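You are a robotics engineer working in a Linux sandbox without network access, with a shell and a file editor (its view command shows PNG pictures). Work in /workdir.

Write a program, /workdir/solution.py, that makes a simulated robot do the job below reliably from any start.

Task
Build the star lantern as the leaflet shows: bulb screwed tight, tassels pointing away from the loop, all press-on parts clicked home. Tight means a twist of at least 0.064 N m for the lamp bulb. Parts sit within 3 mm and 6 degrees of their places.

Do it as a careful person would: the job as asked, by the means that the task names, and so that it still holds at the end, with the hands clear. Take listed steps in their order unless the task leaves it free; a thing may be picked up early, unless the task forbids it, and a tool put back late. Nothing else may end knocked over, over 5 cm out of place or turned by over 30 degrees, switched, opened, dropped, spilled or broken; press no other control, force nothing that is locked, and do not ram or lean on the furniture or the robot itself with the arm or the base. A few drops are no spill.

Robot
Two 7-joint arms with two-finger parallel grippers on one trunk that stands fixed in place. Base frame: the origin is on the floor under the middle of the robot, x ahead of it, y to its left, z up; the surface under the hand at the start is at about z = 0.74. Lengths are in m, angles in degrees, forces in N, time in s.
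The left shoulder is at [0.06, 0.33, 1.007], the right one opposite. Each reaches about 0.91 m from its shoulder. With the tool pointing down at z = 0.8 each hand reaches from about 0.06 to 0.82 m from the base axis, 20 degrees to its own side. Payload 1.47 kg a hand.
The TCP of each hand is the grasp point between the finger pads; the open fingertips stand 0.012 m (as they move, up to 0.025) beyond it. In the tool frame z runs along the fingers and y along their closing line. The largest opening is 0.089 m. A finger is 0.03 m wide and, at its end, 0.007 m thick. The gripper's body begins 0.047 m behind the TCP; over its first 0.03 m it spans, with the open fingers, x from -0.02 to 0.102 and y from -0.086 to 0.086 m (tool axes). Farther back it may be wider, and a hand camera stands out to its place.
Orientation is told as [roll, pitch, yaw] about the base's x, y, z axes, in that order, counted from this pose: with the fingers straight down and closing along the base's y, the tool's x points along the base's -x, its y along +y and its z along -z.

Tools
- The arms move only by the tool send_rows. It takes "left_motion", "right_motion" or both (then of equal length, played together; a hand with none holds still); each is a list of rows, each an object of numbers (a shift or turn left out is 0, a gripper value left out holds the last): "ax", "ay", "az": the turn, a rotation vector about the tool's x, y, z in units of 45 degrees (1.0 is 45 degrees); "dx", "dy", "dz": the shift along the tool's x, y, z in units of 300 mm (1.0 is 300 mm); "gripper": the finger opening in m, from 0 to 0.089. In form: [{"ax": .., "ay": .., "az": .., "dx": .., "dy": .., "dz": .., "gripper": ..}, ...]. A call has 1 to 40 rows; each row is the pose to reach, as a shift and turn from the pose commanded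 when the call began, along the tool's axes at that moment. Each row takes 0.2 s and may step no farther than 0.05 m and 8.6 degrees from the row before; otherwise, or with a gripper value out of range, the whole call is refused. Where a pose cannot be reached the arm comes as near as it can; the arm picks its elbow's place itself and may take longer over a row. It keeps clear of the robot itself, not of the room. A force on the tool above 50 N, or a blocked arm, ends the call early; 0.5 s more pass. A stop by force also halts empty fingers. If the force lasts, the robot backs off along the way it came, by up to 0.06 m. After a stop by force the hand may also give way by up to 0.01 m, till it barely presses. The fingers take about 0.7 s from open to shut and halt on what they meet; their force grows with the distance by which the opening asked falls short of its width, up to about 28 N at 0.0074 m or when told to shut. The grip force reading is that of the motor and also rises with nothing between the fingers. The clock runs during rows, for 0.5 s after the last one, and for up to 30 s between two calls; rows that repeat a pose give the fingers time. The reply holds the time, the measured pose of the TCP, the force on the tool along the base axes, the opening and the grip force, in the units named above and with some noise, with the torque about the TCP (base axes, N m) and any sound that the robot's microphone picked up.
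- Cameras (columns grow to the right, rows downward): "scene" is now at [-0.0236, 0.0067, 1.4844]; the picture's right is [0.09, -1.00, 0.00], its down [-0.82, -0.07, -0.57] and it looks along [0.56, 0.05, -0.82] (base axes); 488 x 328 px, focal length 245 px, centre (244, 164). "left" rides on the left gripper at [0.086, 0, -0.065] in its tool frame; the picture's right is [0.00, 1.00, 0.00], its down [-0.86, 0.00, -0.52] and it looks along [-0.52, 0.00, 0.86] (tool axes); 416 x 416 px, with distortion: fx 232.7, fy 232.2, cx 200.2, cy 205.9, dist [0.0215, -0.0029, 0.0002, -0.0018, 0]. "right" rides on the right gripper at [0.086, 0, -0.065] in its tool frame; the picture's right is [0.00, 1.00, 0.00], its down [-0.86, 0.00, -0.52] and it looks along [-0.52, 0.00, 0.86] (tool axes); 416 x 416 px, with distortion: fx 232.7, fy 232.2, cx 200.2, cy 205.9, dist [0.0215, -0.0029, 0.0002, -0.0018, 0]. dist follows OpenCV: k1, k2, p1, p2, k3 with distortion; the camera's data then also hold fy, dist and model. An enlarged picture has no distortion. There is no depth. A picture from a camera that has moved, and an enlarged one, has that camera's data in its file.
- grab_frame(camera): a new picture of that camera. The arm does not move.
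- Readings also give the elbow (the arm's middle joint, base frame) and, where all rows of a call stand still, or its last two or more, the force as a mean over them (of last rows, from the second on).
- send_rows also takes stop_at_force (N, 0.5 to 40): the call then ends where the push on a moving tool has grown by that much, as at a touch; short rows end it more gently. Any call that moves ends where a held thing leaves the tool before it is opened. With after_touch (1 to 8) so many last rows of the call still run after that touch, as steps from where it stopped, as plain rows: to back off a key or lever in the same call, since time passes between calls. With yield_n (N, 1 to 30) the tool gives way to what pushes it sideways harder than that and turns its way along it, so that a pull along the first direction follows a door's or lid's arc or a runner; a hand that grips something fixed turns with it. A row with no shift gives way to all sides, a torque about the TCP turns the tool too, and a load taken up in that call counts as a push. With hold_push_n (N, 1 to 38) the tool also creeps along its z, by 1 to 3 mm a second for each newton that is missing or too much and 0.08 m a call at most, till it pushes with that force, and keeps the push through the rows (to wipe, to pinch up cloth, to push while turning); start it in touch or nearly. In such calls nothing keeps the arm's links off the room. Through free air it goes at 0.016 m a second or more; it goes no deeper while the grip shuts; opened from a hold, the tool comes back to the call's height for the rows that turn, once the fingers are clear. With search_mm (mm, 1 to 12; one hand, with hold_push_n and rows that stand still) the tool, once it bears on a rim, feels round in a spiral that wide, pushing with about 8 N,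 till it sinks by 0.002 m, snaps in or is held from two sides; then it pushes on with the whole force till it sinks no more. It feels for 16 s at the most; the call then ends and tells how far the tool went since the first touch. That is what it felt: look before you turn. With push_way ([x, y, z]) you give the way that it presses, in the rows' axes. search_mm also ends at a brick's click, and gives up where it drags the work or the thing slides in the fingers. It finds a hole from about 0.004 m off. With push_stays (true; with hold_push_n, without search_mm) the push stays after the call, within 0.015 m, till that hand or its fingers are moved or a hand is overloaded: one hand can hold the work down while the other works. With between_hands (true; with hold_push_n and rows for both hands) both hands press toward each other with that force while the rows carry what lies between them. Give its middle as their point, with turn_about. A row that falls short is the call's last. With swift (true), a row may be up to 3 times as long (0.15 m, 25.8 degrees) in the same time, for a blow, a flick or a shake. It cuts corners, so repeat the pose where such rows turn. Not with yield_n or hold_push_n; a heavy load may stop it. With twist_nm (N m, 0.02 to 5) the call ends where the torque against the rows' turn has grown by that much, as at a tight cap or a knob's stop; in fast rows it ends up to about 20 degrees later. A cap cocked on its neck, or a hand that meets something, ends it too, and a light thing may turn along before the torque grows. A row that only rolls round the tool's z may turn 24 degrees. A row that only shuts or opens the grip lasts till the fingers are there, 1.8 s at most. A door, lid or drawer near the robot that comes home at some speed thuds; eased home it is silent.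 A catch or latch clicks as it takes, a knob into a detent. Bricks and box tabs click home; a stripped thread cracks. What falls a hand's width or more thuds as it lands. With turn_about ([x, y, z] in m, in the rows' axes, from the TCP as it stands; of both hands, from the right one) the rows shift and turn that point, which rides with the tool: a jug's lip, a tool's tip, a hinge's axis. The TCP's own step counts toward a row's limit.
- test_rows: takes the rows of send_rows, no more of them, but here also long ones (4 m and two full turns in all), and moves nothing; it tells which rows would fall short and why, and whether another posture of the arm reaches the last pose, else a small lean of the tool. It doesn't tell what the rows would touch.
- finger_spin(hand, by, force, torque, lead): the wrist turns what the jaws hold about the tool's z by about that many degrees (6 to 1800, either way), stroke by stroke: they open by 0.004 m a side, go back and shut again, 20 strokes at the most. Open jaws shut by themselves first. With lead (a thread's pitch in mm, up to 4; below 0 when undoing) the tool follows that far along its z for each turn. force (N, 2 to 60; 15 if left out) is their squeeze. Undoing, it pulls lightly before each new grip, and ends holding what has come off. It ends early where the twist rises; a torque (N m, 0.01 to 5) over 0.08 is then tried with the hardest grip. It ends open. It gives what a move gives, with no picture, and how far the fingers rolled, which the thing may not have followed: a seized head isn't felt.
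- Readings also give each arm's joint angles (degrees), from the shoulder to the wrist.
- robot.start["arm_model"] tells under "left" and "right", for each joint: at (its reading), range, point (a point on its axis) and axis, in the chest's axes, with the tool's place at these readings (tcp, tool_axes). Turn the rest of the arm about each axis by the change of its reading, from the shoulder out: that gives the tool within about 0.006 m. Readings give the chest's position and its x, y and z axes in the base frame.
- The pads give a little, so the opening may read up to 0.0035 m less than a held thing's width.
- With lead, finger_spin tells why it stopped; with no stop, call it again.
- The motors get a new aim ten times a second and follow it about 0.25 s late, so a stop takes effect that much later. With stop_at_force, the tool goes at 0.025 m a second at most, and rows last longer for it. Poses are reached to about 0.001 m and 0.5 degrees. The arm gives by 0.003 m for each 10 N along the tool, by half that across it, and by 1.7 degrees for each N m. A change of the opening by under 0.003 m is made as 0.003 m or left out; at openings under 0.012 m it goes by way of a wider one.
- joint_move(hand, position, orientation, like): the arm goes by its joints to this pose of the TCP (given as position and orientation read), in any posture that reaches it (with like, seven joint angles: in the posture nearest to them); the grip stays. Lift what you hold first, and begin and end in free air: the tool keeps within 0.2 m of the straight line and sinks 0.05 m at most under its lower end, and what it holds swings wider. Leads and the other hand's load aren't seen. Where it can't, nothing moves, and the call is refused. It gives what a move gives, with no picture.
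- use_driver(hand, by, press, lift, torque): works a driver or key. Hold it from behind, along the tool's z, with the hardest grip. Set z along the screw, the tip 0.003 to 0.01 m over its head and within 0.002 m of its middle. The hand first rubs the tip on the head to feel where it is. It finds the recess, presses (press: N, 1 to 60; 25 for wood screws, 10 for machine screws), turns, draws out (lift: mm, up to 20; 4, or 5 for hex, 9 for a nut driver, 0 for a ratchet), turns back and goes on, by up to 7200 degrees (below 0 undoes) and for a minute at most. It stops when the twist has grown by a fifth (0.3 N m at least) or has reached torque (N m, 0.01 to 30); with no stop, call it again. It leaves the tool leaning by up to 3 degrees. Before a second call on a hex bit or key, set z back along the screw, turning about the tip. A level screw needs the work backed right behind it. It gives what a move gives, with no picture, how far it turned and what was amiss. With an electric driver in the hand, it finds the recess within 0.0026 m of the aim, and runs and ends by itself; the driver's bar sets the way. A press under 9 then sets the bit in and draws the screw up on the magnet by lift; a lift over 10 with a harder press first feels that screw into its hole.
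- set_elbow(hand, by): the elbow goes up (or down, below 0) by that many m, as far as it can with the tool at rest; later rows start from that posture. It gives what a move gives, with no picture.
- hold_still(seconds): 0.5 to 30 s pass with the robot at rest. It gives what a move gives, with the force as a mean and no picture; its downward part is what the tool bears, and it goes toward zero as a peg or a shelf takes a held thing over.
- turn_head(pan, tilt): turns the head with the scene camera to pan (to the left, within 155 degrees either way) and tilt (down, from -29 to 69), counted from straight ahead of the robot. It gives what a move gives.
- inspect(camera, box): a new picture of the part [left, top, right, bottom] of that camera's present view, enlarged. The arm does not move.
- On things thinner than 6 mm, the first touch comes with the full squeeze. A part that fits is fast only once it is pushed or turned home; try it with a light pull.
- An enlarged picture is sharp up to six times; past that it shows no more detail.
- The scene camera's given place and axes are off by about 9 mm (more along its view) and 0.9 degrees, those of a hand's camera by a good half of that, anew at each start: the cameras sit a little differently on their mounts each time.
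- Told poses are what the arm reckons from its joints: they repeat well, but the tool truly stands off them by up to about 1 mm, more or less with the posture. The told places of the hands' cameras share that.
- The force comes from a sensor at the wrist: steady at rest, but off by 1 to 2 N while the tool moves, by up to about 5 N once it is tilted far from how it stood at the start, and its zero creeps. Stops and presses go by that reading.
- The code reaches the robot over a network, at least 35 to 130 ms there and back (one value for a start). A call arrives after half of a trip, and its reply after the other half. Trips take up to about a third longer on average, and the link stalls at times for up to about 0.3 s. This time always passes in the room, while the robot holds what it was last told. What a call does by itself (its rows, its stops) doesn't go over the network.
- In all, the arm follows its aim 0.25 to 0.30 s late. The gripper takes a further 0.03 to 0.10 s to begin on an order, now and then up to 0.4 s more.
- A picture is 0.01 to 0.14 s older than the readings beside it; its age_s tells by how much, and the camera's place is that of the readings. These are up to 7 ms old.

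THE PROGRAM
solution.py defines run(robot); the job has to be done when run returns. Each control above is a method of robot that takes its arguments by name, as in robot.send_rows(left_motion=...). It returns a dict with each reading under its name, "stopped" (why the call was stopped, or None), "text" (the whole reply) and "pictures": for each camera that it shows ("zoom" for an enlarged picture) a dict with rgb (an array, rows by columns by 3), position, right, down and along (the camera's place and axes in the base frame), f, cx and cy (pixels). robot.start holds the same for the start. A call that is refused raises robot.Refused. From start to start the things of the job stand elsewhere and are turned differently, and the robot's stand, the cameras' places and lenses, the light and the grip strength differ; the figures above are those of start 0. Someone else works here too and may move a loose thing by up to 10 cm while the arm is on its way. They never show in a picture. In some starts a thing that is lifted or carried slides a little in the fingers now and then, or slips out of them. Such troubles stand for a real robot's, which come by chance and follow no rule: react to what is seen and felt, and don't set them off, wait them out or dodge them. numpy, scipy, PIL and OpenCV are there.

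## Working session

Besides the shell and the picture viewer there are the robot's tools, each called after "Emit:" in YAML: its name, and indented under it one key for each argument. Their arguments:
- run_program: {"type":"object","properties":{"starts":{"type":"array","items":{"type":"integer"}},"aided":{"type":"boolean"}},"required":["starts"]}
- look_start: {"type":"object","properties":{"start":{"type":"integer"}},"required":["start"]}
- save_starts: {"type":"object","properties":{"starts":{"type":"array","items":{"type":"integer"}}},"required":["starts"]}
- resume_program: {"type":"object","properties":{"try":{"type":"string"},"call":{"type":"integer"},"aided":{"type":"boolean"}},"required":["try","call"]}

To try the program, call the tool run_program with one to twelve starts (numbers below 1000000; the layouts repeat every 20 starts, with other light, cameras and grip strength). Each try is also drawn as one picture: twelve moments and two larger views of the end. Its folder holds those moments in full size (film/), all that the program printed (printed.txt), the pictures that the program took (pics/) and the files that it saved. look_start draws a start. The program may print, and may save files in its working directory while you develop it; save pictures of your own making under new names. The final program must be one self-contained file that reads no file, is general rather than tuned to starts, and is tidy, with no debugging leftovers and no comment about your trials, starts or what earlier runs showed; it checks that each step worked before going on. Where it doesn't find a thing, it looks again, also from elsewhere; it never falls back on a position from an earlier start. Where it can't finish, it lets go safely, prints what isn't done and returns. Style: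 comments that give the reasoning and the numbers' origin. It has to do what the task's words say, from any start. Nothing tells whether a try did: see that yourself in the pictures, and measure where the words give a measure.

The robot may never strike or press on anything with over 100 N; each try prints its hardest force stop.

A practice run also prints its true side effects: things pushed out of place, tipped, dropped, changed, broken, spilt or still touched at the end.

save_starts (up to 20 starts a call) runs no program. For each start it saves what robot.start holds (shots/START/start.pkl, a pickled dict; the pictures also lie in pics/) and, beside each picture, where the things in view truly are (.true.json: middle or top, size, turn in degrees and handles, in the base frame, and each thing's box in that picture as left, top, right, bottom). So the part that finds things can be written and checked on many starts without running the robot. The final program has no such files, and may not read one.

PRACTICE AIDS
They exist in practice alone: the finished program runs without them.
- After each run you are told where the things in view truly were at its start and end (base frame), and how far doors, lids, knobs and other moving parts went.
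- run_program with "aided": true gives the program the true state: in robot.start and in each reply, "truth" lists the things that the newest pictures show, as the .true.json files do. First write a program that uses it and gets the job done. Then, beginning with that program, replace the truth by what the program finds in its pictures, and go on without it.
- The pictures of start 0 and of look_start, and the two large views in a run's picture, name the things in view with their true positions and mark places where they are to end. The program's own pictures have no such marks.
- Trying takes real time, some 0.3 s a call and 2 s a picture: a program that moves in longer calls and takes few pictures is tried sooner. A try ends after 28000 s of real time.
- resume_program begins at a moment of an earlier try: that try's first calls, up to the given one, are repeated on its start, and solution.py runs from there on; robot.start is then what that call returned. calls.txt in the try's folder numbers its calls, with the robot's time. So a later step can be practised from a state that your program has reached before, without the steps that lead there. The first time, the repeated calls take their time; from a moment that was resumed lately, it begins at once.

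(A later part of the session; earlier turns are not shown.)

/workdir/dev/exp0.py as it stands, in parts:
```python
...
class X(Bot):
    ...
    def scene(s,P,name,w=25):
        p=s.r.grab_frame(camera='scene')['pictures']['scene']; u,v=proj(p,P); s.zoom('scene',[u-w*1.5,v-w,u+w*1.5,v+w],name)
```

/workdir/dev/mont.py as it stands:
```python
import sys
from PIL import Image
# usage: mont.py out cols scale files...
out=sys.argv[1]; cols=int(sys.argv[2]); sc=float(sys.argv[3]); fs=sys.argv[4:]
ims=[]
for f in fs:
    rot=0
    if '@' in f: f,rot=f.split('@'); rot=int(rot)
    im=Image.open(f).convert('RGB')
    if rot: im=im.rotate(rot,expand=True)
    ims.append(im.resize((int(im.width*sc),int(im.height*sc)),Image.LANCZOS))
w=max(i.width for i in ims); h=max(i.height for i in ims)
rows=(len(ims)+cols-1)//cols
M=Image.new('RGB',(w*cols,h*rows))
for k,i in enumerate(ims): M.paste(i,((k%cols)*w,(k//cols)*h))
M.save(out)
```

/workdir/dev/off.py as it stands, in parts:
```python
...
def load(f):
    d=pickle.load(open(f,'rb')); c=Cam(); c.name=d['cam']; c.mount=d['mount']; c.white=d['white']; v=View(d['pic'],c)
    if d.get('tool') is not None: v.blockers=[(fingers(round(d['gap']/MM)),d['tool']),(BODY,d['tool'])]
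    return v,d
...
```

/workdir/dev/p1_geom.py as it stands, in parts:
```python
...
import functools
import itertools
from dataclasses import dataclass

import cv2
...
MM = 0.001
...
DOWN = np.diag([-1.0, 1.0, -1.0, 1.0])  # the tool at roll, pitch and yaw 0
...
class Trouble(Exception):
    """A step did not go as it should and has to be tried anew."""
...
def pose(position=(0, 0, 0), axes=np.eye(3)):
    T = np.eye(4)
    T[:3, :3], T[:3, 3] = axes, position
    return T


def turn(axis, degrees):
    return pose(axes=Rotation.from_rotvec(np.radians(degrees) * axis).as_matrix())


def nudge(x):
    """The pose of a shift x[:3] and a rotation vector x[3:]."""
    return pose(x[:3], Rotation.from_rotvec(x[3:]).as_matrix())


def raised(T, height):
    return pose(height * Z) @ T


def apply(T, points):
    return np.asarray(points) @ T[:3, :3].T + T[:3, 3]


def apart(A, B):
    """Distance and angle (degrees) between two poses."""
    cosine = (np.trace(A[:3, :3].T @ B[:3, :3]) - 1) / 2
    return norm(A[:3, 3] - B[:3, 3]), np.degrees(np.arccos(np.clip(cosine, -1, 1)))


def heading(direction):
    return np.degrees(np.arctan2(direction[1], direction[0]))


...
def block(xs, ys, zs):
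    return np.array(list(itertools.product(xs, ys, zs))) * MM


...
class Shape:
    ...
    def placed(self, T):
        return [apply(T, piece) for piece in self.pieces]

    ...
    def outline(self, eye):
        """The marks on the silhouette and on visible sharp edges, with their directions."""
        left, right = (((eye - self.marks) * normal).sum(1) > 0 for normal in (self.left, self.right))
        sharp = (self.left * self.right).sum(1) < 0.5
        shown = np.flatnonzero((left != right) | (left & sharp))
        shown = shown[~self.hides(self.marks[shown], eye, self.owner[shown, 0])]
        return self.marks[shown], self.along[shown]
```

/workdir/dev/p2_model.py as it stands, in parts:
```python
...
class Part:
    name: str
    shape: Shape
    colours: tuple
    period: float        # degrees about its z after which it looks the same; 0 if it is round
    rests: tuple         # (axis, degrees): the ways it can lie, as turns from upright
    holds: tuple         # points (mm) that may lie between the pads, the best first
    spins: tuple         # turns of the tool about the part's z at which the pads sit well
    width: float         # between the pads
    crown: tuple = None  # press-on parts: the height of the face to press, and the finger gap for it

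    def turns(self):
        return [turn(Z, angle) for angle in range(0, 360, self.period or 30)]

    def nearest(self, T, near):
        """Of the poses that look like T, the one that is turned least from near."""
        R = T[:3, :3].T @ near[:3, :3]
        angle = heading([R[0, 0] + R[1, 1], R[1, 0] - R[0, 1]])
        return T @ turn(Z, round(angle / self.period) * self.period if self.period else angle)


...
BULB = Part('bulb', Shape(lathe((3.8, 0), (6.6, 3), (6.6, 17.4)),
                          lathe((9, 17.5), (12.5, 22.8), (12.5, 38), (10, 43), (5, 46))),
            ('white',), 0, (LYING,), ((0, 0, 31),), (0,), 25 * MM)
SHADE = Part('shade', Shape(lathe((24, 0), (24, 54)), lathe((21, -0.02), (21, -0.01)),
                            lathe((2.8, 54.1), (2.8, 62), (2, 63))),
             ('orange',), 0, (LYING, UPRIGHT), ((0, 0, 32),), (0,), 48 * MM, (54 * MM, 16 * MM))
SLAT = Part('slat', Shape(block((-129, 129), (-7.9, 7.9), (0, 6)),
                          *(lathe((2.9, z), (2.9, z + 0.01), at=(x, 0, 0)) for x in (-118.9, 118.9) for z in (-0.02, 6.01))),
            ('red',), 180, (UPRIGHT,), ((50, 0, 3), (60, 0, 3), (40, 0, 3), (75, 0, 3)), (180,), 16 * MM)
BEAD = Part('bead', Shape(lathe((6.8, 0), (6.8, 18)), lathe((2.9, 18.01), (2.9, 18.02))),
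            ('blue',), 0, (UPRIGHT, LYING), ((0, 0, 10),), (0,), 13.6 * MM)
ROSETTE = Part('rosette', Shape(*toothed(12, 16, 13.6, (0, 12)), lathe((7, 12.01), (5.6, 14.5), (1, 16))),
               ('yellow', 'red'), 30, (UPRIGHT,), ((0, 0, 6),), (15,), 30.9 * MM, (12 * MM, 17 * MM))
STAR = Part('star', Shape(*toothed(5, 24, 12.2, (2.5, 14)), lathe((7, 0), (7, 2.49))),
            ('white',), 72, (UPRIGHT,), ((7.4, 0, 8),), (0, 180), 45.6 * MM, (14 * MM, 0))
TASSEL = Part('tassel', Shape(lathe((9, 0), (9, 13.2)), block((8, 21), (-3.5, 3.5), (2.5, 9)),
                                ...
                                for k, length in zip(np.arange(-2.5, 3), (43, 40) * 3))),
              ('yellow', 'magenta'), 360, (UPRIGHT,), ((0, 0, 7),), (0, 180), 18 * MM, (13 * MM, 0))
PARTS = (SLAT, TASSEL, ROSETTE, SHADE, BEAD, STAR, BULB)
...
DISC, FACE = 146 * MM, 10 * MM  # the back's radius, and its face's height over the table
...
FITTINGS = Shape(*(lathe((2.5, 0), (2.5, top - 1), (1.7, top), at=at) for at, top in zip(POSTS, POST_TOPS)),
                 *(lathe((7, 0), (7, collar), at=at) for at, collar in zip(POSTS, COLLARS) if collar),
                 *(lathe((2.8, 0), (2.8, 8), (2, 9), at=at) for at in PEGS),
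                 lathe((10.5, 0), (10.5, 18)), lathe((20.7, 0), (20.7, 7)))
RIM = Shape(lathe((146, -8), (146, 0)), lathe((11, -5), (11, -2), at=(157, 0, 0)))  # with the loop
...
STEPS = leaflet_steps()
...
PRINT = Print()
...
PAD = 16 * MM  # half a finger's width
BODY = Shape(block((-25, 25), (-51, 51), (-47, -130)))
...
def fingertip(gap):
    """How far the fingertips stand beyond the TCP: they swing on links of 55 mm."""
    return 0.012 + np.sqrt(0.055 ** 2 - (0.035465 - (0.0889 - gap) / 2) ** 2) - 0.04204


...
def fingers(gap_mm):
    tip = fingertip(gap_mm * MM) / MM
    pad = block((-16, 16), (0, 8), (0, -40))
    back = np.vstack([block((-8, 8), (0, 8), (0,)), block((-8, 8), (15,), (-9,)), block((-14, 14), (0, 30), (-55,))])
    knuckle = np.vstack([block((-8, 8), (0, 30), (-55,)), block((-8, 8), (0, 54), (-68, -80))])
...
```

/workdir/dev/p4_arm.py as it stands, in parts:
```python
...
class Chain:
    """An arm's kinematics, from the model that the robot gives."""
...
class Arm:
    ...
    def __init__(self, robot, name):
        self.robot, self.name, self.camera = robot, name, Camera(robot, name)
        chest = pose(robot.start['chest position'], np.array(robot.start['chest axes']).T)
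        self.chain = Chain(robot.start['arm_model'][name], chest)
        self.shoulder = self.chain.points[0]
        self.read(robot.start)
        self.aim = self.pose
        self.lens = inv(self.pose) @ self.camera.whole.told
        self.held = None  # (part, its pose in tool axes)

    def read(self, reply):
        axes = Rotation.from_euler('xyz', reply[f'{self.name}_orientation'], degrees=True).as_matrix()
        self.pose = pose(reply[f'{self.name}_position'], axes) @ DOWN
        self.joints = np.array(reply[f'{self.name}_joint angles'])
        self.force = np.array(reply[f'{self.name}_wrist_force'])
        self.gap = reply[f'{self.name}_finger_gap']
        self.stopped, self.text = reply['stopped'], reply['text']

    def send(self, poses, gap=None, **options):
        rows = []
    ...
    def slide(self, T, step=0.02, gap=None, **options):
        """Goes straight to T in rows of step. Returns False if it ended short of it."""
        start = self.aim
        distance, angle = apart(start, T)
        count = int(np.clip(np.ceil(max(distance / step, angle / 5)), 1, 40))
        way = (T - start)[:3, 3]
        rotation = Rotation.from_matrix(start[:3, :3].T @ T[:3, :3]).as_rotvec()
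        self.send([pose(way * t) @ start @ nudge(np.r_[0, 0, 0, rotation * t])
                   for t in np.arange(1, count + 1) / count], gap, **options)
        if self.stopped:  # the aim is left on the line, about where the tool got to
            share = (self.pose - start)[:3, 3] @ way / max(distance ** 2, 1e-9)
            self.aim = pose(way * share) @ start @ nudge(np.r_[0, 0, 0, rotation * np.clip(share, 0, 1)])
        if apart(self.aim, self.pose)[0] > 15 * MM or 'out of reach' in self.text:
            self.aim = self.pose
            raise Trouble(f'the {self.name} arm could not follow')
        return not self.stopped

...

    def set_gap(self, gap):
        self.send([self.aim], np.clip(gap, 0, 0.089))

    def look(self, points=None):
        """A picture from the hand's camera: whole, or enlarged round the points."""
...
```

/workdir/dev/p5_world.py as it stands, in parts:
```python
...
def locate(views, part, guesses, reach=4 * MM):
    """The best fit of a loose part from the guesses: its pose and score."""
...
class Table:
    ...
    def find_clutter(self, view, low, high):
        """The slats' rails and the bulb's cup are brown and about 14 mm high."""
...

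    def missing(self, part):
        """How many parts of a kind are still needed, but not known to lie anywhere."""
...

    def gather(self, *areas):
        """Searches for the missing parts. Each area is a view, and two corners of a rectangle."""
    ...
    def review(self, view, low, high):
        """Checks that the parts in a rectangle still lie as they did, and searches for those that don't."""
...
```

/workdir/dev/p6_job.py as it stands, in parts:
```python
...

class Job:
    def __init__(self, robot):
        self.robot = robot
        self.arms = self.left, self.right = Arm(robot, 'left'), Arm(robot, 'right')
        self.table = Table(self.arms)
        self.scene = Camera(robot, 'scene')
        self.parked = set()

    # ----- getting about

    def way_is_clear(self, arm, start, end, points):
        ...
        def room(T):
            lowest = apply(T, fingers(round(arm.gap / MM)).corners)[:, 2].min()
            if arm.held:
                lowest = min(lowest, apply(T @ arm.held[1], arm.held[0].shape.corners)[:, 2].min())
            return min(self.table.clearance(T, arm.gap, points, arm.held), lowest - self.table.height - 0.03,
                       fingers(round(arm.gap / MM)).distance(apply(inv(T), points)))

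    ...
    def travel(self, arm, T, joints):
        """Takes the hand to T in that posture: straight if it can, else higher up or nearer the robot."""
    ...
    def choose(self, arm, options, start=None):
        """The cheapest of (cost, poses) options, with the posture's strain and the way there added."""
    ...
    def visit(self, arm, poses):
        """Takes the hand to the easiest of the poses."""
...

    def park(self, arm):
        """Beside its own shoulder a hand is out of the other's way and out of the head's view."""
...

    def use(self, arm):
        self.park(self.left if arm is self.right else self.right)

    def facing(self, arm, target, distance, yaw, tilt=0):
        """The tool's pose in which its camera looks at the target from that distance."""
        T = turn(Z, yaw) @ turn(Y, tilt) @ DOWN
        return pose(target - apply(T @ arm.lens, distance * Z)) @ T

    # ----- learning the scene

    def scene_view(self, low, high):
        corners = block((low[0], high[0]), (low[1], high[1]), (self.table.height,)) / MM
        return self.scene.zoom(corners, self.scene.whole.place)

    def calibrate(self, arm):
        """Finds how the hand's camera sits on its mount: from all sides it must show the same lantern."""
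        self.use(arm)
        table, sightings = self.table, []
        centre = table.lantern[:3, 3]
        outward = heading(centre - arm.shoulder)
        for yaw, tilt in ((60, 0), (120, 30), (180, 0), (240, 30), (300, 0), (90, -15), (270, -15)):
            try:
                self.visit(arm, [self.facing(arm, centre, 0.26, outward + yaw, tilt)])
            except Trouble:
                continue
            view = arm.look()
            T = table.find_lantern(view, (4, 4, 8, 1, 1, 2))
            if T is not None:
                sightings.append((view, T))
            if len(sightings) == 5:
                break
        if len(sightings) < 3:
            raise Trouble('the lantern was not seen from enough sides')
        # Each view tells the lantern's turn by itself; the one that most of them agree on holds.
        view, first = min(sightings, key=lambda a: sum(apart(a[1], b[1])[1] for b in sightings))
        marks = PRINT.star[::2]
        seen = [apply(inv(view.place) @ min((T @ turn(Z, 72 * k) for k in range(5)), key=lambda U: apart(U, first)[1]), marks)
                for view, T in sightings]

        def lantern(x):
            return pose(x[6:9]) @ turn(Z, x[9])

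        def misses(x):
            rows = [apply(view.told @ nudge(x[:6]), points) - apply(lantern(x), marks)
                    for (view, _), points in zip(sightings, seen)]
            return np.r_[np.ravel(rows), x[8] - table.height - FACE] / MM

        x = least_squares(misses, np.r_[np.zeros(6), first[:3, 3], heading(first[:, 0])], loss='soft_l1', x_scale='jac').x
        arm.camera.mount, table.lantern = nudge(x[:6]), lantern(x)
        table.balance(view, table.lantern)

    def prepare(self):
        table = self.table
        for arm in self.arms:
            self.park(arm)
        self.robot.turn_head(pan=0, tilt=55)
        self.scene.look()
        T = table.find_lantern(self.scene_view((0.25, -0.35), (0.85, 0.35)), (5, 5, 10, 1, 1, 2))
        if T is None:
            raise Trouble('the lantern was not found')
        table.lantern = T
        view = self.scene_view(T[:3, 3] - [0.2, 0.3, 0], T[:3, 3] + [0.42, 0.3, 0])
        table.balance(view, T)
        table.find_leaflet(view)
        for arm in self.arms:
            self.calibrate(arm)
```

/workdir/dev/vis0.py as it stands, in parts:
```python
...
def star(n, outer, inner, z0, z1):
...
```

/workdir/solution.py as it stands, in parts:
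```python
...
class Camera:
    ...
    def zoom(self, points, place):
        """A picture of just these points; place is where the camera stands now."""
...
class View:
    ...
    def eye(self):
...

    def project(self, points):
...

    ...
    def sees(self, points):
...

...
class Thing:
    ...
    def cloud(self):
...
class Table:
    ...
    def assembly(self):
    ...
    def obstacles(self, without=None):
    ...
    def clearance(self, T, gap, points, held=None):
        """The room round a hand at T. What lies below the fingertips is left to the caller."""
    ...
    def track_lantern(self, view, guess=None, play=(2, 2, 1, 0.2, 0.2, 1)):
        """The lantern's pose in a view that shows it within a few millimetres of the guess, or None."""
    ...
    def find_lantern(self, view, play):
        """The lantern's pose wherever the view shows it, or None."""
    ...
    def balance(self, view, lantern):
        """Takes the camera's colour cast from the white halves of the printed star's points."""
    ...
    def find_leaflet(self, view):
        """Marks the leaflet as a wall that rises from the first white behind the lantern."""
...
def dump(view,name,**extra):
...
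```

```bash
cd /workdir && python - <<'EOF'
s=open('dev/p4_arm.py').read()
s=s.replace("""        self.chain = Chain(robot.start['arm_model'][name], chest)
        self.shoulder = self.chain.points[0]
""","""        self.chain = Chain(robot.start['arm_model'][name], chest)
        self.shoulder, self.clicks = self.chain.points[0], 0
""").replace("""        self.stopped, self.text = reply['stopped'], reply['text']
""","""        self.stopped, self.text = reply['stopped'], reply['text']
        self.clicks += bool(re.search(r'heard:.*(snap|click)', self.text))
""").replace("> 15 * MM or 'out of reach'","> 20 * MM or 'out of reach'")
s=s.replace('''    def set_gap(self, gap):
        self.send([self.aim], np.clip(gap, 0, 0.089))
''','''    def lower(self, T, force=4):
        """Goes to T at 8 mm a second, slowly enough to stop gently at a touch. Returns False if it did."""
        return self.slide(T, 1.6 * MM, stop_at_force=force)

    def set_gap(self, gap):
        if abs(gap - self.gap) > 3 * MM:
            self.send([self.aim], np.clip(gap, 0, 0.089))

    def bear_down(self, limit, idle):
        """Pushes down in steps until a click or limit newtons over the idle force, then eases off."""
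        clicks = self.clicks
        for _ in range(12):
            lacking = limit - (self.force - idle)[2]
            if self.clicks > clicks or lacking < 2:
                break
            self.slide(raised(self.aim, -np.clip(0.3 * lacking, 1, 2.5) * MM), 1.3 * MM)  # it gives 0.3 mm a newton
        self.slide(raised(self.aim, (self.pose - self.aim)[2, 3]))
''')
open('dev/p4_arm.py','w').write(s)
s=open('dev/p1_geom.py').read()
s=s.replace("import itertools\n","import itertools\nimport re\n")
s=s.replace('''def heading(''','''def tilt(T):
    """How far a tool leans from pointing straight down, in degrees."""
    return np.degrees(np.arccos(np.clip(-T[2, 2], -1, 1)))


def heading(''')
open('dev/p1_geom.py','w').write(s)
s=open('dev/p2_model.py').read()
s=s.replace("""    crown: tuple = None""","""    bare: float          # the fingers stay this far above its underside
    crown: tuple = None""")
s=s.replace("(0,), 25 * MM)","(0,), 25 * MM, 12 * MM)").replace("48 * MM, (54","48 * MM, 9 * MM, (54").replace("(180,), 16 * MM)","(180,), 16 * MM, 0.8 * MM)").replace("13.6 * MM)","13.6 * MM, 3 * MM)")
s=s.replace("30.9 * MM, (","30.9 * MM, 2 * MM, (").replace("45.6 * MM, (","45.6 * MM, 2 * MM, (").replace("18 * MM, (13","18 * MM, 2 * MM, (13")
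open('dev/p2_model.py','w').write(s)
s=open('dev/p6_job.py').read()
a=s.index("    # ----- learning the scene")
s=s[:a]+'''    # ----- learning the scene

    def scene_view(self, low, high):
        corners = block((low[0], high[0]), (low[1], high[1]), (self.table.height,)) / MM
        return self.scene.zoom(corners, self.scene.whole.place)

    def calibrate(self, arm):
        """Finds how the hand's camera sits on its mount: from all sides it must show the same lantern."""
        self.use(arm)
        table, sightings = self.table, []
        centre = table.lantern[:3, 3]
        outward = heading(centre - arm.shoulder)
        for yaw, lean in ((60, 0), (120, 30), (180, 0), (240, 30), (300, 0), (90, -15), (270, -15)):
            try:
                self.visit(arm, [self.facing(arm, centre, 0.26, outward + yaw, lean)])
            except Trouble:
                continue
            view = arm.look()
            T = table.find_lantern(view, (4, 4, 8, 1, 1, 2))
            if T is not None:
                sightings.append((view, T))
            if len(sightings) == 5:
                break
        if len(sightings) < 3:
            raise Trouble('the lantern was not seen from enough sides')
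        # Each view tells the lantern's turn by itself; the one that most of them agree on holds.
        view, first = min(sightings, key=lambda a: sum(apart(a[1], b[1])[1] for b in sightings))
        marks = PRINT.star[::2]
        seen = [apply(inv(view.place) @ min((T @ turn(Z, 72 * k) for k in range(5)), key=lambda U: apart(U, first)[1]), marks)
                for view, T in sightings]

        def lantern(x):
            return pose(x[6:9]) @ turn(Z, x[9])

        def misses(x):
            rows = [apply(view.told @ nudge(x[:6]), points) - apply(lantern(x), marks)
                    for (view, _), points in zip(sightings, seen)]
            return np.r_[np.ravel(rows), [x[8] - table.height - FACE] * 4] / MM

        x = np.r_[np.zeros(6), first[:3, 3], heading(first[:, 0])]
        for loss in ('soft_l1', 'cauchy'):  # the second pass disregards a view that went wrong
            x = least_squares(misses, x, loss=loss, x_scale='jac').x
        arm.camera.mount, table.lantern = nudge(x[:6]), lantern(x)
        table.balance(view)

    def prepare(self):
        table = self.table
        for arm in self.arms:
            self.park(arm)
        self.robot.turn_head(pan=0, tilt=55)
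        self.scene.look()
        first = self.scene_view((0.25, -0.35), (0.85, 0.35))
        seen = table.lantern = table.find_lantern(first, (5, 5, 10, 1, 1, 2))
        if seen is None:
            raise Trouble('the lantern was not found')
        view = self.scene_view(seen[:3, 3] - [0.2, 0.3, 0], seen[:3, 3] + [0.42, 0.3, 0])
        table.balance(view)
        table.find_leaflet(view)
        for arm in self.arms:
            self.calibrate(arm)
        # The head's camera is set right by the lantern as the hands have measured it.
        seen = min((seen @ turn(Z, 72 * k) for k in range(5)), key=lambda U: apart(U, table.lantern)[1])
        self.scene.mount = inv(first.told) @ table.lantern @ inv(seen) @ first.told
        for area in self.survey():
            table.find_clutter(*area)

    def survey(self):
        """Searches the table with the head's camera."""
        for arm in self.arms:
            self.park(arm)
        areas = [(self.scene_view(low, high), low, high) for low, high in
                 (((0.2, 0.05), (0.88, 0.7)), ((0.2, -0.33), (0.88, 0.33)), ((0.2, -0.7), (0.88, -0.05)))]
        self.table.gather(*areas)
        return areas

    def find(self, part, near=None):
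        """Makes sure that a part of this kind is known: it may have been moved, or be hidden from the head."""
        table = self.table
        spots = [np.array([x, y, table.height]) for x in (0.3, 0.52, 0.74) for y in (-0.55, -0.3, 0, 0.3, 0.55)]
        start = np.array([0.25, 0.55 if part is SLAT else -0.55, table.height]) if near is None else near
        spots.sort(key=lambda spot: norm(spot - start))
        for spot in [near] * (near is not None) + [None] + spots:
            if any(thing.part is part for thing in table.loose):
                return
            if spot is None:
                self.survey()
                continue
            arm = self.left if spot[1] > 0.05 else self.right
            try:
                self.use(arm)
                self.visit(arm, [self.facing(arm, spot, 0.28, yaw, lean) for yaw in range(0, 360, 45) for lean in (10, 30)])
            except Trouble:
                continue
            table.review(arm.look(), spot - 0.2, spot + 0.2)
        if not any(thing.part is part for thing in table.loose):
            raise Trouble(f'no {part.name} was found')

    def see_lantern(self, arm, view):
        """The lantern slides at a light push, so it is measured anew each time."""
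        table = self.table
        T = table.track_lantern(view)
        if T is None:
            T = table.find_lantern(view, (3, 3, 1, 0.2, 0.2, 2))
        if T is None:
            raise Trouble('the lantern is not where it was')
        table.lantern = T

    # ----- planning a grip

    def room_cost(self, T, gap, points):
        room = self.table.clearance(T, gap, points)
        return 4 * max(0, 1 - room / (10 * MM)) ** 2 if room > 0 else np.inf

    def hover(self, T, step):
        """The pose above T at which the part is carried: its underside 22 mm higher than the shade's peg."""
        return raised(T, 85 * MM - step.seat[2, 3])

    def seatings(self, step, grip, points):
        """The options for putting a part in its place with that grip."""
        options = []
        for spin in step.part.turns():
            T = self.table.lantern @ step.seat @ spin @ grip
            options.append((self.room_cost(T, step.part.width + RELEASE, points), [self.hover(T, step), T]))
        return options

    def plan(self, arm, thing, step):
        """The best way for this arm to take the thing so that it can go straight to its place."""
        part, points = thing.part, self.table.obstacles(without=thing)
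        options = []
        for rank, hold in enumerate(part.holds):
            for spin, lean in itertools.product(part.spins, range(-72, 73, 8)):
                grip = pose(np.array(hold) * MM) @ turn(Z, spin) @ turn(Y, lean) @ DOWN
                for variant in part.turns():
                    T = thing.pose @ variant @ grip
                    if tilt(T) < 46 and abs(T[2, 1]) < 0.25:
                        options.append((0.3 * rank + (tilt(T) / 25) ** 2 + (lean / 40) ** 2, variant, grip))
        best, placings = Plan(np.inf), {}
        for cost, variant, hold in sorted(options, key=lambda option: option[0]):
            if cost >= best.cost:
                break
            grip = deepened(part, hold, thing.pose @ variant)
            T = thing.pose @ variant @ grip
            cost += self.room_cost(T, part.width + OPENING, points)
            if cost >= best.cost:
                continue
            aside = T[:3, 1] * np.sign(T[:3, 1] @ (arm.shoulder - T[:3, 3]))
            lookout = pose(0.11 * Z + 0.05 * aside) @ T
            cost, _, joints = self.choose(arm, [(cost + self.room_cost(lookout, 0.089, points), [lookout, T])])
            if cost >= best.cost:
                continue
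            if id(hold) not in placings:
                placings[id(hold)] = self.choose(arm, self.seatings(step, grip, points), joints)[0]
            if cost + placings[id(hold)] < best.cost:
                best = Plan(cost + placings[id(hold)], arm, thing, variant @ grip, lookout, joints)
        return best

    def best_plan(self, step):
        best = Plan(np.inf)
        things = [thing for thing in self.table.loose if thing.part is step.part]
        # Level ones go first, and of those the nearest, which clears the way to the others.
        things.sort(key=lambda thing: norm(thing.middle - self.table.lantern[:3, 3]) - thing.pose[2, 2])
        for thing in things:
            for arm in sorted(self.arms, key=lambda arm: norm(arm.shoulder - thing.middle)):
                best = min(best, self.plan(arm, thing, step), key=lambda plan: plan.cost)
                if best.cost < 7:
                    return best
        if best.thing is None:
            raise Trouble(f'no way to take a {step.part.name}')
        return best

    # ----- taking

    def approach(self, step):
        """Brings a hand over a part for the step. Returns the plan, and the view that bore it out."""
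        table, part, near = self.table, step.part, None
        for _ in range(5):
            self.find(part, near)
            plan = self.best_plan(step)
            arm, thing = plan.arm, plan.thing
            self.use(arm)
            arm.set_gap(part.width + OPENING)
            if apart(arm.aim, plan.lookout) > (0.01, 0):
                self.travel(arm, plan.lookout, plan.joints)
            before, near = thing.pose, thing.middle
            reach = np.array([0.15, 0.15, 0]) if part is SLAT else np.array([0.1, 0.1, 0])
            view = arm.look(np.array([near + reach * [x, y, 0] for x in (-1, 1) for y in (-1, 1)]))
            table.review(view, near - 1.4 * reach, near + 1.4 * reach)
            distance, angle = apart(before, thing.pose)
            if thing in table.loose and distance < 0.02 and angle < 15:
                return plan, view
        raise Trouble(f'the {part.name} did not stay put')

    def take(self, step):
        plan, wide = self.approach(step)
        arm, thing, part = plan.arm, plan.thing, step.part
        above = thing.cloud[:, 2].max() + 0.02 - apply(thing.pose @ plan.grip, fingers(round(arm.gap / MM)).corners)[:, 2].min()
        arm.slide(raised(thing.pose @ plan.grip, above))
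        close = arm.look(grown(thing.cloud, 8 * MM))
        T, score = locate([wide, close], part, [thing.pose], 2 * MM)
        if score < 0.45 or apart(T, thing.pose)[1] > 15:
            thing.pose = T
            raise Trouble(f'the {part.name} lies otherwise than it seemed')
        thing.pose = T
        T = thing.pose @ plan.grip
        arm.slide(raised(T, above - 0.015))
        if not arm.lower(T):
            if (arm.pose - T)[2, 3] > 3 * MM:
                raise Trouble(f'the fingers met something beside the {part.name}')
            arm.slide(raised(T, (arm.pose - T)[2, 3] + MM))  # they were on the table
        arm.set_gap(0)
        grip = inv(arm.pose) @ thing.pose
        if abs(arm.gap - part.width + 1.5 * MM) > 3.5 * MM:
            raise Trouble(f'the fingers missed the {part.name}')
        # The pads draw the part to the middle between them.
        arm.held = part, pose(-Y * apply(grip, np.array(part.holds[0]) * MM)[1] * (part is not SLAT)) @ grip
        self.table.loose.remove(thing)
        self.taken_from = thing
        arm.slide(raised(arm.aim, 0.07))
        self.check_hold(arm)
        return arm

    def check_hold(self, arm):
        part = arm.held[0]
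        if arm.gap < part.width - 5.5 * MM:
            arm.held = None
            raise Trouble(f'the {part.name} slipped out of the fingers')

    # ----- fitting

    def measure_held(self, arm):
        """Where the part sits in the fingers; it may have slid there."""
        part, grip = arm.held
        self.check_hold(arm)
        T = arm.pose @ grip
        view = arm.look(grown(apply(T, part.shape.cloud), 6 * MM))
        T, score = fit([view], part.shape, T, (1, 1, 1, 0.5, 1, 1), arm.pose[:3, :3], 2 * MM)
        if score < 0.4:
            raise Trouble(f'the {part.name} is not seen in the fingers')
        arm.held = part, inv(arm.pose) @ T
        return view

    def take_aim(self, arm, step):
        """The tool's pose that puts the held part in its place."""
        view = self.measure_held(arm)
        part, grip = arm.held
        if part is not SLAT:
            view = arm.look()
        view.blockers = view.blockers + [(part.shape, arm.pose @ grip)]
        self.see_lantern(arm, view)
        return part.nearest(self.table.lantern @ step.seat, arm.pose @ grip) @ inv(grip)

    def insert(self, arm, step):
        """Lowers the held part over its post, peg or socket. After a miss it tries a little to one side."""
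        T = self.take_aim(arm, step)
        across = T[:3, 1] * [1, 1, 0]
        along = np.cross(across, Z)
        for x, y in ((0, 0), (1.2, 0), (-1.2, 0), (0, 1.2), (0, -1.2), (2.4, 0), (-2.4, 0)):
            U = pose((x * along + y * across) * MM) @ T
            arm.slide(raised(U, step.entry + 4 * MM))
            idle = arm.force
            arm.lower(raised(U, -2 * MM))
            self.check_hold(arm)
            if (arm.pose - U)[2, 3] < step.entry - 2.5 * MM:
                return idle
        arm.slide(self.hover(T, step))
        raise Trouble(f'the {step.name} does not go on')

    def place(self, arm, step):
        """Returns whether the part has clicked home already."""
        part = step.part
        _, poses, joints = self.choose(arm, self.seatings(step, inv(arm.held[1]), self.table.obstacles()))
        if poses is None:
            raise Trouble(f'no way to the place of the {step.name}')
        self.travel(arm, poses[0], joints)
        clicks = arm.clicks
        idle = self.insert(arm, step)
        if part.crown and arm.clicks == clicks:
            arm.bear_down(16, idle)  # more would push it through the fingers
        arm.set_gap(part.width + RELEASE)
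        arm.held = None
        self.table.fitted.append(step)
        arm.slide(self.hover(arm.aim, step))
        return arm.clicks > clicks

    def press(self, arm, step):
        """Presses a part home with the fingertips. The task names up to 35 N for that."""
        height, gap = step.part.crown
        crown, points = apply(self.table.lantern @ step.seat, height * Z), self.table.obstacles()
        points = points[step.part.shape.clear_of(apply(inv(self.table.lantern @ step.seat), points))]
        options = []
        for yaw, lean in itertools.product(range(0, 360, 30), (0, 10, -10, 20, -20, 30, -30)):
            R = turn(Z, heading(arm.aim[:, 1]) - 90 + yaw) @ turn(Y, lean) @ DOWN
            T = pose(crown - apply(R, [-np.sign(lean) * PAD, 0, fingertip(gap)])) @ R
            options.append((abs(lean) / 8 + self.room_cost(T, gap, points), [raised(T, 0.035), raised(T, -0.015), T]))
        _, poses, joints = self.choose(arm, options)
        if poses is None:
            raise Trouble(f'no way to press the {step.name}')
        arm.set_gap(gap)
        self.travel(arm, poses[0], joints)
        idle, clicks = arm.force, arm.clicks
        arm.slide(raised(poses[2], 0.014))
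        arm.lower(raised(poses[2], -3 * MM))
        arm.bear_down(44, idle)
        arm.slide(self.hover(poses[2], step))
        return arm.clicks > clicks

    def screw(self, step):
        """Takes the standing bulb from above and turns it until the twist rises."""
        table = self.table
        # The pads cover the globe's straight part when the fingertips are 24 mm above the bulb's tip.
        spot = apply(table.lantern @ step.seat, (29 * MM + fingertip(BULB.width)) * Z)
        options = [(0, [pose(spot + 0.05 * Z) @ turn(Z, yaw) @ DOWN, pose(spot) @ turn(Z, yaw) @ DOWN])
                   for yaw in range(0, 360, 30)]
        arm, (_, poses, joints) = min(((arm, self.choose(arm, options)) for arm in self.arms), key=lambda option: option[1][0])
        if poses is None:
            raise Trouble('the socket is out of reach')
        self.use(arm)
        arm.set_gap(BULB.width + 16 * MM)
        self.travel(arm, poses[0], joints)
        self.see_lantern(arm, arm.look())
        T = pose(apply(table.lantern @ step.seat, (29 * MM + fingertip(BULB.width)) * Z), arm.aim[:3, :3])
        arm.slide(raised(T, 0.03))
        if not arm.lower(T):
            raise Trouble('the fingers met the bulb')
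        for _ in range(5):
            arm.read(self.robot.finger_spin(hand=arm.name, by=360, force=20, torque=0.075, lead=2.5))
            arm.aim = arm.pose
            if 'twist' in (arm.stopped or ''):
                break
        else:
            raise Trouble('the bulb does not get tight')
        arm.set_gap(BULB.width + 12 * MM)
        arm.slide(raised(arm.aim, 0.06))
        return arm

    def check(self, arm, step):
        """How high the part sits above its place, or None if it is not seen there."""
        view = arm.look()
        self.see_lantern(arm, view)
        seat = self.table.lantern @ step.seat
        view.blockers += [placed for placed in self.table.assembly() if placed[0] is not FITTINGS][:-1]
        T, score = fit([view], step.part.shape, seat, (0.1, 0.1, 2, 0.5, 0.5, 3))
        return T, score

    def fit_part(self, step):
        arm = self.take(step)
        clicked = self.place(arm, step)
        if step.part is BULB:
            arm = self.screw(step)
        elif step.part.crown and not clicked:
            self.check(arm, step)
            clicked = self.press(arm, step)
        self.check(arm, step)


def run(robot):
    job = Job(robot)
    job.prepare()
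    for step in STEPS:
        job.fit_part(step)
    for arm in job.arms:
        job.park(arm)
'''
s=s.replace('''class Job:
''','''OPENING, RELEASE = 12 * MM, 8 * MM  # by how much the fingers open wider than a part, to take it and to let go


@dataclass
class Plan:
    cost: float
    arm: Arm = None
    thing: Thing = None
    grip: np.ndarray = None     # the tool's pose in the part's axes
    lookout: np.ndarray = None  # from where the hand first looks at it
    joints: np.ndarray = None


def grown(points, margin):
    return np.vstack([points + margin * side * axis for axis in (X, Y, Z) for side in (1, -1)])


def deepened(part, hold, lying):
    """Moves the pads over the hold as far as they go without touching the table or the lantern."""
    floors = (lying, apply(lying, part.shape.corners)[:, 2].min() + min(part.bare, 2 * MM)), (np.eye(4), part.bare)
    reach = part.width / 2 / MM + 8

    def depth(x):
        tips = block((x - 16, x + 16), (-reach, reach), (0,))
        return min(12 * MM, *((apply(T @ hold, tips)[:, 2].min() - floor) / -(T @ hold)[2, 2] for T, floor in floors))

    x = max((0, -5, 5, -10, 10), key=lambda x: depth(x) - 0.2 * abs(x) * MM)
    return hold @ pose([x * MM, 0, depth(x) - fingertip(part.width)])


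class Job:
''',1)
s=s.replace("""        points = points[step.part.shape.clear_of(apply(inv(self.table.lantern @ step.seat), points))]
""","""        points = points[norm((points - crown)[:, :2], axis=1) > 8 * MM]
        points = points[(points[:, 2] > crown[2] + MM) | (norm((points - crown)[:, :2], axis=1) > 26 * MM)]
""")
s=s.replace("if apart(arm.aim, plan.lookout) > (0.01, 0):\n                self.travel","if True:\n                self.travel")
s=s.replace("lowest - self.table.height - 0.03,","lowest - self.table.height - 0.04,")
open('dev/p6_job.py','w').write(s)
EOF
cat > dev/hook.py <<'EOF'
# ======================= dev harness =======================
import pickle, time, os, traceback
from PIL import Image
np.set_printoptions(precision=2, suppress=True, linewidth=200)
class Spy:
    def __init__(s, r, n=0): s._r=r; s.n=n; s.start=r.start; s.Refused=r.Refused; s.truth={}; s.clock=0; s.last=None
    def __getattr__(s, name):
        f=getattr(s._r,name)
        def g(**kw):
            s.n+=1; rep=f(**kw); s.last=rep; s.clock=rep.get('clock',s.clock)
            if 'truth' in rep and name in('inspect','grab_frame'): s.truth=rep['truth']
            if name=='inspect':
                p=rep['pictures']['zoom']; s.pic=(s.n,kw['camera'],p)
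            extra=[l for l in rep['text'].split('\n') if l.startswith('heard')]
            if name in('send_rows','finger_spin','joint_move'):
                h=kw.get('hand') or ('left' if 'left_motion' in kw else 'right')
                open('calls.log','a').write(f"{s.n} {s.clock:.1f} {name} {h} {np.array(rep[h+'_position'])*1000} {rep[h+'_orientation']} F{rep[h+'_wrist_force']} T{rep[h+'_torque']} gap {rep[h+'_finger_gap']} {kw.get('stop_at_force','')} {(rep['stopped'] or '')[:70]} {extra or ''} {rep.get('fingers rolled','')}\n")
            if extra: log('   ',*extra)
            return rep
        return g
def log(*a): open('log.txt','a').write(f'[{SPY.n} {SPY.clock:.0f}s] '+' '.join(map(str,a))+'\n')
def six(T): return np.r_[T[:3,3]/MM, Rotation.from_matrix(T[:3,:3]).as_euler('xyz',degrees=True)].round(2)
def draw(view, items, sc=2):
    im = cv2.resize(view.raw, None, fx=sc, fy=sc, interpolation=cv2.INTER_CUBIC)
    for shape, T in items:
        P, _ = shape.outline(apply(inv(T), view.eye)); P=apply(T,P)
        for u, v in view.project(P[view.sees(P)]):
            cv2.circle(im, (int(((u + .5) * sc - .5) * 16), int(((v + .5) * sc - .5) * 16)), 12, (0, 255, 255), -1, cv2.LINE_AA, 4)
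    return im
SHARED={'FITTINGS':FITTINGS,'RIM':RIM,'BODY':BODY,'PRINT':PRINT,**{p.name:p for p in PARTS},**{p.name+'.shape':p.shape for p in PARTS},**{'step '+s.name:s for s in STEPS}}
CLASSES={c.__name__:c for c in (Job,Arm,Chain,Camera,View,Table,Thing,Shape,Plan)}
class Pk(pickle.Pickler):
    def persistent_id(s,o):
        if isinstance(o,Spy): return 'robot'
        if isinstance(o,type) and CLASSES.get(o.__name__) is o: return 'class '+o.__name__
        if isinstance(o,(Shape,Part,Step,Print)):
            for k,v in SHARED.items():
                if v is o: return k
    def reducer_override(s,o):
        if type(o).__name__ in CLASSES and not isinstance(o,type): return object.__new__,(type(o),),o.__dict__
        return NotImplemented
class Unpk(pickle.Unpickler):
    def persistent_load(s,k): return globals().get('SPY') if k=='robot' else CLASSES[k[6:]] if k.startswith('class ') else SHARED[k]
def save(o,name):
    with open(name,'wb') as f: Pk(f).dump(o)
def restore(name): return Unpk(open(name,'rb')).load()
def wrap(cls,name,after=None,before=None):
    f=getattr(cls,name)
    def g(self,*a,**k):
        c=before(self,*a,**k) if before else None
        r=f(self,*a,**k)
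        if after: after(self,r,c,*a,**k)
        return r
    setattr(cls,name,g)
def instrument():
    global fit
    of=fit; LAST=[]
    def fit(views,model,T,*a,**k):
        r=of(views,model,T,*a,**k); LAST.append((views,model,T,r)); return r
    def shot(tag,view,items):
        save((view,items),f'v{SPY.n:03d}_{tag}.pkl')
    def plan_done(j,p,c,step):
        log('plan',step.name,p.arm.name,f'cost {p.cost:.1f} at',six(p.thing.pose),'grip',six(p.grip@DOWN),f'tilt {tilt(p.thing.pose@p.grip):.0f} cpu {time.time()-c:.1f}')
    wrap(Job,'best_plan',plan_done,lambda j,s:time.time())
    def held(j,r,c,arm):
        v,m,T0,(T,sc)=LAST[-1]; log(f'held {sc:.2f} change',six(inv(c)@arm.held[1]),'gap',arm.gap); shot('held',v[0],[(m,T)])
    wrap(Job,'measure_held',held,lambda j,arm:arm.held[1])
    def lant(j,r,c,arm,view):
        sc=[x[3][1] for x in LAST if x[1] is PRINT][-1]; log(f'lantern {sc:.2f} change',six(inv(c)@j.table.lantern)); LAST.clear()
    wrap(Job,'see_lantern',lant,lambda j,arm,view:j.table.lantern)
    def chk(j,r,c,arm,step):
        v,m,T0,(T,sc)=LAST[-1]; log(f'check {step.name} {sc:.2f}',six(inv(T0)@T)); shot('check',v[0],[(m,T)])
    wrap(Job,'check',chk)
    def low(arm,r,c,T,force=4): log('  lower',r,'short by',(arm.pose-T)[:3,3]/MM,'F',arm.force)
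    wrap(Arm,'lower',low)
    def bear(arm,r,c,limit,idle): log('  bear',limit,'went',(arm.pose-c)[:3,3]/MM,'F',arm.force)
    wrap(Arm,'bear_down',bear,lambda arm,*a:arm.pose)
    wrap(Table,'gather',lambda t,r,c,*a:(log('gathered',[(x.part.name,(x.middle*1000).round().tolist()) for x in t.loose if x not in c],'missing',[p.name for p in PARTS if t.missing(p)>0]) if any(x not in c for x in t.loose) else None),lambda t,*a:list(t.loose))
    oi=Trouble.__init__
    def ti(self,*a):
        log('TROUBLE',*a,traceback.extract_stack()[-2].name); oi(self,*a)
    Trouble.__init__=ti
    def start(j,step):
        log('=====',step.name,f'real {time.time()-T0:.0f}'); save(j,f'job{SPY.n:03d}.pkl')
    wrap(Job,'fit_part',None,start)
    wrap(Job,'prepare',lambda j,r,c:log('prepared',six(j.table.lantern),[six(a.camera.mount) for a in j.arms]))
_run=run
RESUME=None
def run(robot):
    global SPY,T0
    T0=time.time(); SPY=Spy(robot); instrument()
    try:
        if RESUME:
            SPY.n=int(RESUME.split('job')[-1][:-4]); job=restore(RESUME)
            Job.__new__=lambda cls,*a:job; Job.__init__=lambda *a:None; Job.prepare=lambda self:None
        _run(SPY)
    except Exception: log(traceback.format_exc()[-900:]); print('EXC')
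    log('end',f'real {time.time()-T0:.0f}')
EOF
cat > dev/build.py <<'EOF'
import sys,glob
src=''.join(open(f).read() for f in sorted(glob.glob('/workdir/dev/p[0-9]_*.py')))
for h in sys.argv[1:]:
    if h.endswith('.pkl'): src+=f'\nRESUME="/workdir/{h}"\n'
    else: src+='\n\n'+open(f'/workdir/dev/{h}.py').read()
open('/workdir/solution.py','w').write(src)
compile(src,'solution.py','exec')
EOF
sed -i 's/    for step in STEPS:\n        job.fit_part/XX/' dev/p6_job.py && python - <<'EOF'
s=open('/workdir/dev/p6_job.py').read()
s=s.replace("""    for step in STEPS:
        job.fit_part(step)""","""    for step in STEPS[len(job.table.fitted):]:
        job.fit_part(step)""")
open('/workdir/dev/p6_job.py','w').write(s)
EOF
python dev/build.py hook
```

```text
(no output)
```

Emit:
run_program:
  starts: [1]

```text
start 1: the program ran to its end; ended at 184 s after 77 calls; force stops 0; side effects: star shade is still touched; picture: runs/023_start1/film.png
truly, at the start (base frame, m): lantern back middle [0.529, -0.05, 0.766], turned -90.0 degrees; star slat middle [0.451, 0.169, 0.757], turned -9.0 degrees; star slat middle [0.483, 0.221, 0.757], turned 0.0 degrees; star slat middle [0.487, 0.265, 0.757], turned 0.0 degrees; star slat middle [0.479, 0.309, 0.757], turned 0.0 degrees; star slat middle [0.525, 0.374, 0.755], turned -9.0 degrees; spacer bead middle [0.617, -0.377, 0.749], turned 21.0 degrees; rosette middle [0.332, -0.092, 0.75], turned -45.0 degrees; rosette middle [0.496, -0.351, 0.748], turned -74.0 degrees; rosette middle [0.754, -0.41, 0.748], turned -163.0 degrees; rosette middle [0.685, -0.373, 0.748], turned 86.0 degrees; rosette middle [0.63, -0.464, 0.748], turned 83.0 degrees; lamp bulb middle [0.519, -0.264, 0.752], turned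 -97.0 degrees; lamp shade middle [0.473, -0.498, 0.764], turned 152.0 degrees; centre star middle [0.629, -0.263, 0.747], turned -79.0 degrees; tassel middle [0.313, -0.306, 0.749], turned 160.0 degrees
truly, at the end (base frame, m): lantern back middle [0.529, -0.05, 0.766], turned -91.0 degrees; star slat middle [0.451, 0.169, 0.757], turned -9.0 degrees; star slat middle [0.483, 0.221, 0.757], turned 0.0 degrees; star slat middle [0.487, 0.265, 0.757], turned 0.0 degrees; star slat middle [0.479, 0.309, 0.757], turned 0.0 degrees; star slat middle [0.525, 0.374, 0.755], turned -9.0 degrees; spacer bead middle [0.617, -0.377, 0.749], turned 21.0 degrees; rosette middle [0.332, -0.092, 0.75], turned -45.0 degrees; rosette middle [0.496, -0.351, 0.748], turned -74.0 degrees; rosette middle [0.754, -0.41, 0.748], turned -163.0 degrees; rosette middle [0.685, -0.373, 0.748], turned 86.0 degrees; rosette middle [0.63, -0.464, 0.748], turned 83.0 degrees; lamp bulb middle [0.518, -0.049, 0.774], turned -81.0 degrees; lamp shade middle [0.52, -0.049, 0.857], turned 119.0 degrees; centre star middle [0.629, -0.263, 0.747], turned -79.0 degrees; tassel middle [0.313, -0.306, 0.749], turned 160.0 degrees
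EXC
```

```bash
cd /workdir && cat runs/023_start1/log.txt | cut -c1-260; tail -22 runs/023_start1/calls.log | cut -c1-220
```

```text
[37 48s] gathered [('slat', [454.0, 171.0, 754.0]), ('slat', [532.0, 374.0, 757.0]), ('slat', [488.0, 266.0, 757.0]), ('slat', [486.0, 223.0, 755.0]), ('slat', [480.0, 310.0, 757.0]), ('tassel', [314.0, -304.0, 750.0]), ('tassel', [414.0, -432.0, 750.0]), ('ro
[37 48s] prepared [519.65 -49.23 749.85   0.     0.    -0.04] [array([ 1.79, -5.77, -1.86, -0.02,  0.41, -0.18]), array([-1.36, -5.22,  4.3 , -0.55, -0.2 ,  0.16])]
[37 48s] ===== bulb real 54
[37 48s] plan bulb right cost 8.2 at [ 516.44 -286.06  753.54 -169.97   89.83  -87.91] grip [-21.04   0.    39.16   0.    56.   180.  ] tilt 34 cpu 0.7
[44 82s]   lower True short by [-0.04 -0.01 -0.12] F [-0.1 -0.7 -0.2]
[50 90s] held 0.78 change [ 0.5  -0.64 -0.9   0.41 -0.03 -0.13] gap 0.0247
[51 90s] lantern 0.94 change [ 0.1  -0.52  0.11  0.02 -0.07 -0.08]
[53 95s]   lower False short by [-0.26  0.06  7.21] F [0.  0.8 0.9]
[59 102s] lantern 0.90 change [-0.6   1.05 -0.25  0.09  0.   -0.  ]
[61 108s]   lower True short by [-0.39 -0.09  0.55] F [0.1 0.  0. ]
[65 163s] lantern 0.92 change [ 0.09 -0.1   0.02  0.03  0.03 -0.9 ]
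[65 163s] check bulb 0.81 [ 0.   -0.02 -0.7  -0.1   0.01  0.03]
[65 163s] ===== shade real 125
[65 163s] plan shade right cost 4.7 at [ 453.8  -486.69  765.12  179.86   89.1   150.22] grip [ -9.77   0.    36.77   0.    64.   180.  ] tilt 27 cpu 0.2
[72 175s]   lower True short by [ 0.02  0.23 -0.19] F [0.4 0.  0.1]
[77 184s] TROUBLE the shade is not seen in the fingers measure_held
[77 184s] Traceback (most recent call last):
  File "solution.py", line 1444, in run
    _run(SPY)
    ~~~~^^^^^
  File "solution.py", line 1344, in run
    job.fit_part(step)
    ~~~~~~~~~~~~^^^^^^
  File "solution.py", line 1399, in g
    r=f(self,*a,**k)
  File "solution.py", line 1331, in fit_part
    clicked = self.place(arm, step)
  File "solution.py", line 1259, in place
    idle = self.insert(arm, step)
  File "solution.py", line 1237, in insert
    T = self.take_aim(arm, step)
  File "solution.py", line 1227, in take_aim
    view = self.measure_held(arm)
  File "solution.py", line 1399, in g
    r=f(self,*a,**k)
  File "solution.py", line 1221, in measure_held
    raise Trouble(f'the {part.name} is not seen in the fingers')
<run_path>.Trouble: the shade is not seen in the fingers

[77 184s] end real 141
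49 89.8 joint_move right [519.6 -69.7 874.8] [-0.6, 56.1, -90.6] F[0.4, 0.9, 0.5] T[-0.15, 0.07, 0.06] gap 0.0247    
52 91.5 send_rows right [519.  -70.9 812.2] [0.3, 56.0, -89.8] F[0.4, 0.8, 0.7] T[-0.16, 0.07, 0.05] gap 0.0247    
53 94.8 send_rows right [518.5 -71.1 796.2] [0.6, 56.0, -89.5] F[0.0, 0.8, 0.9] T[-0.15, -0.02, 0.07] gap 0.0247 4 stopped in row 13 (right hand): the force on the tool changed by as mu  
54 95.8 send_rows right [518.6 -71.1 796.2] [0.6, 56.0, -89.5] F[0.3, 0.8, 0.7] T[-0.14, 0.08, 0.04] gap 0.0328    
55 97.5 send_rows right [518.2 -71.2 879.6] [0.5, 55.9, -89.6] F[0.4, 0.9, 0.4] T[-0.14, 0.08, 0.05] gap 0.0328    
56 98.6 send_rows right [518.4 -71.1 879.7] [0.6, 56.0, -89.5] F[0.3, 0.9, 0.6] T[-0.15, 0.07, 0.04] gap 0.0408    
57 100.3 joint_move right [488.7 -60.7 846.7] [-12.9, 26.8, -91.0] F[0.3, 0.5, 0.4] T[-0.11, 0.03, 0.03] gap 0.0408    
58 101.8 joint_move right [519.9 -50.  855. ] [0.0, 0.0, -90.1] F[0.1, 0.0, 0.1] T[0.0, 0.02, -0.01] gap 0.0408    
60 103.0 send_rows right [518.9 -48.8 834.9] [0.0, 0.1, -90.0] F[0.3, -0.1, 0.2] T[0.02, 0.04, 0.0] gap 0.0408    
61 107.5 send_rows right [518.7 -48.9 805.1] [0.0, 0.1, -90.1] F[0.1, 0.0, 0.0] T[0.01, 0.03, 0.0] gap 0.0408 4   
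62 127.0 finger_spin right [518.8 -49.2 802.7] [0.2, 0.1, 89.9] F[0.2, -0.1, -0.2] T[0.04, 0.02, 0.01] gap 0.0377    360.0
63 161.2 finger_spin right [518.  -49.4 800.1] [0.5, 0.3, 159.3] F[0.3, -0.1, -0.1] T[0.02, 0.04, 0.01] gap 0.0377  the twist at the wrist rose to the torque asked for  318.0
64 162.6 send_rows right [518.2 -49.1 860.5] [0.4, 0.3, 159.3] F[0.2, -0.1, 0.1] T[0.02, 0.04, 0.0] gap 0.0377    
66 164.1 send_rows right [518.2 -49.1 860.1] [0.5, 0.3, 159.3] F[0.2, -0.2, -0.2] T[0.04, 0.03, 0.0] gap 0.0595    
67 166.2 joint_move right [ 460.5 -548.7  884.6] [-0.2, -26.8, 150.5] F[0.2, -0.2, 0.0] T[-0.03, 0.03, 0.02] gap 0.0595    
69 168.0 send_rows right [ 487.2 -503.   833.3] [0.0, -26.2, 151.8] F[0.0, 0.2, 0.2] T[-0.06, -0.02, 0.01] gap 0.0595    
71 168.9 send_rows right [ 488.4 -504.2  818.8] [0.4, -25.8, 151.6] F[0.2, 0.2, 0.4] T[-0.07, 0.0, 0.01] gap 0.0595    
72 175.4 send_rows right [ 487.7 -504.   772.9] [0.5, -25.9, 151.6] F[0.4, 0.0, 0.1] T[-0.04, 0.02, 0.02] gap 0.0595 4   
73 177.2 send_rows right [ 487.8 -504.   773.3] [0.5, -25.8, 151.6] F[0.3, 0.0, 0.2] T[-0.03, 0.03, 0.01] gap 0.0455    
74 178.7 send_rows right [ 487.5 -504.4  843.8] [0.5, -25.8, 151.6] F[0.3, 0.0, 0.0] T[-0.05, 0.01, 0.01] gap 0.0455    
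75 181.2 joint_move right [ 535.4 -305.2  837.4] [40.5, 8.3, 138.4] F[0.1, -0.7, -0.4] T[0.03, -0.03, -0.02] gap 0.0455    
76 184.1 joint_move right [515.  -40.8 871.4] [-0.2, 64.1, 118.7] F[0.1, -1.0, -0.5] T[0.09, 0.01, 0.1] gap 0.0455    
```

```bash
cd /workdir && wc -l dev/p*.py | tail -8; ls runs/023_start1/pics | tail -6; python dev/mont.py pics/m.png 3 1 $(ls runs/023_start1/pics/*zoom.png | tail -3)
```

```text
  139 dev/p1_geom.py
  147 dev/p2_model.py
  252 dev/p3_vision.py
  162 dev/p4_arm.py
  161 dev/p5_world.py
  485 dev/p6_job.py
 1346 total
085_zoom.json
085_zoom.png
087_zoom.json
087_zoom.png
095_zoom.json
095_zoom.png
```

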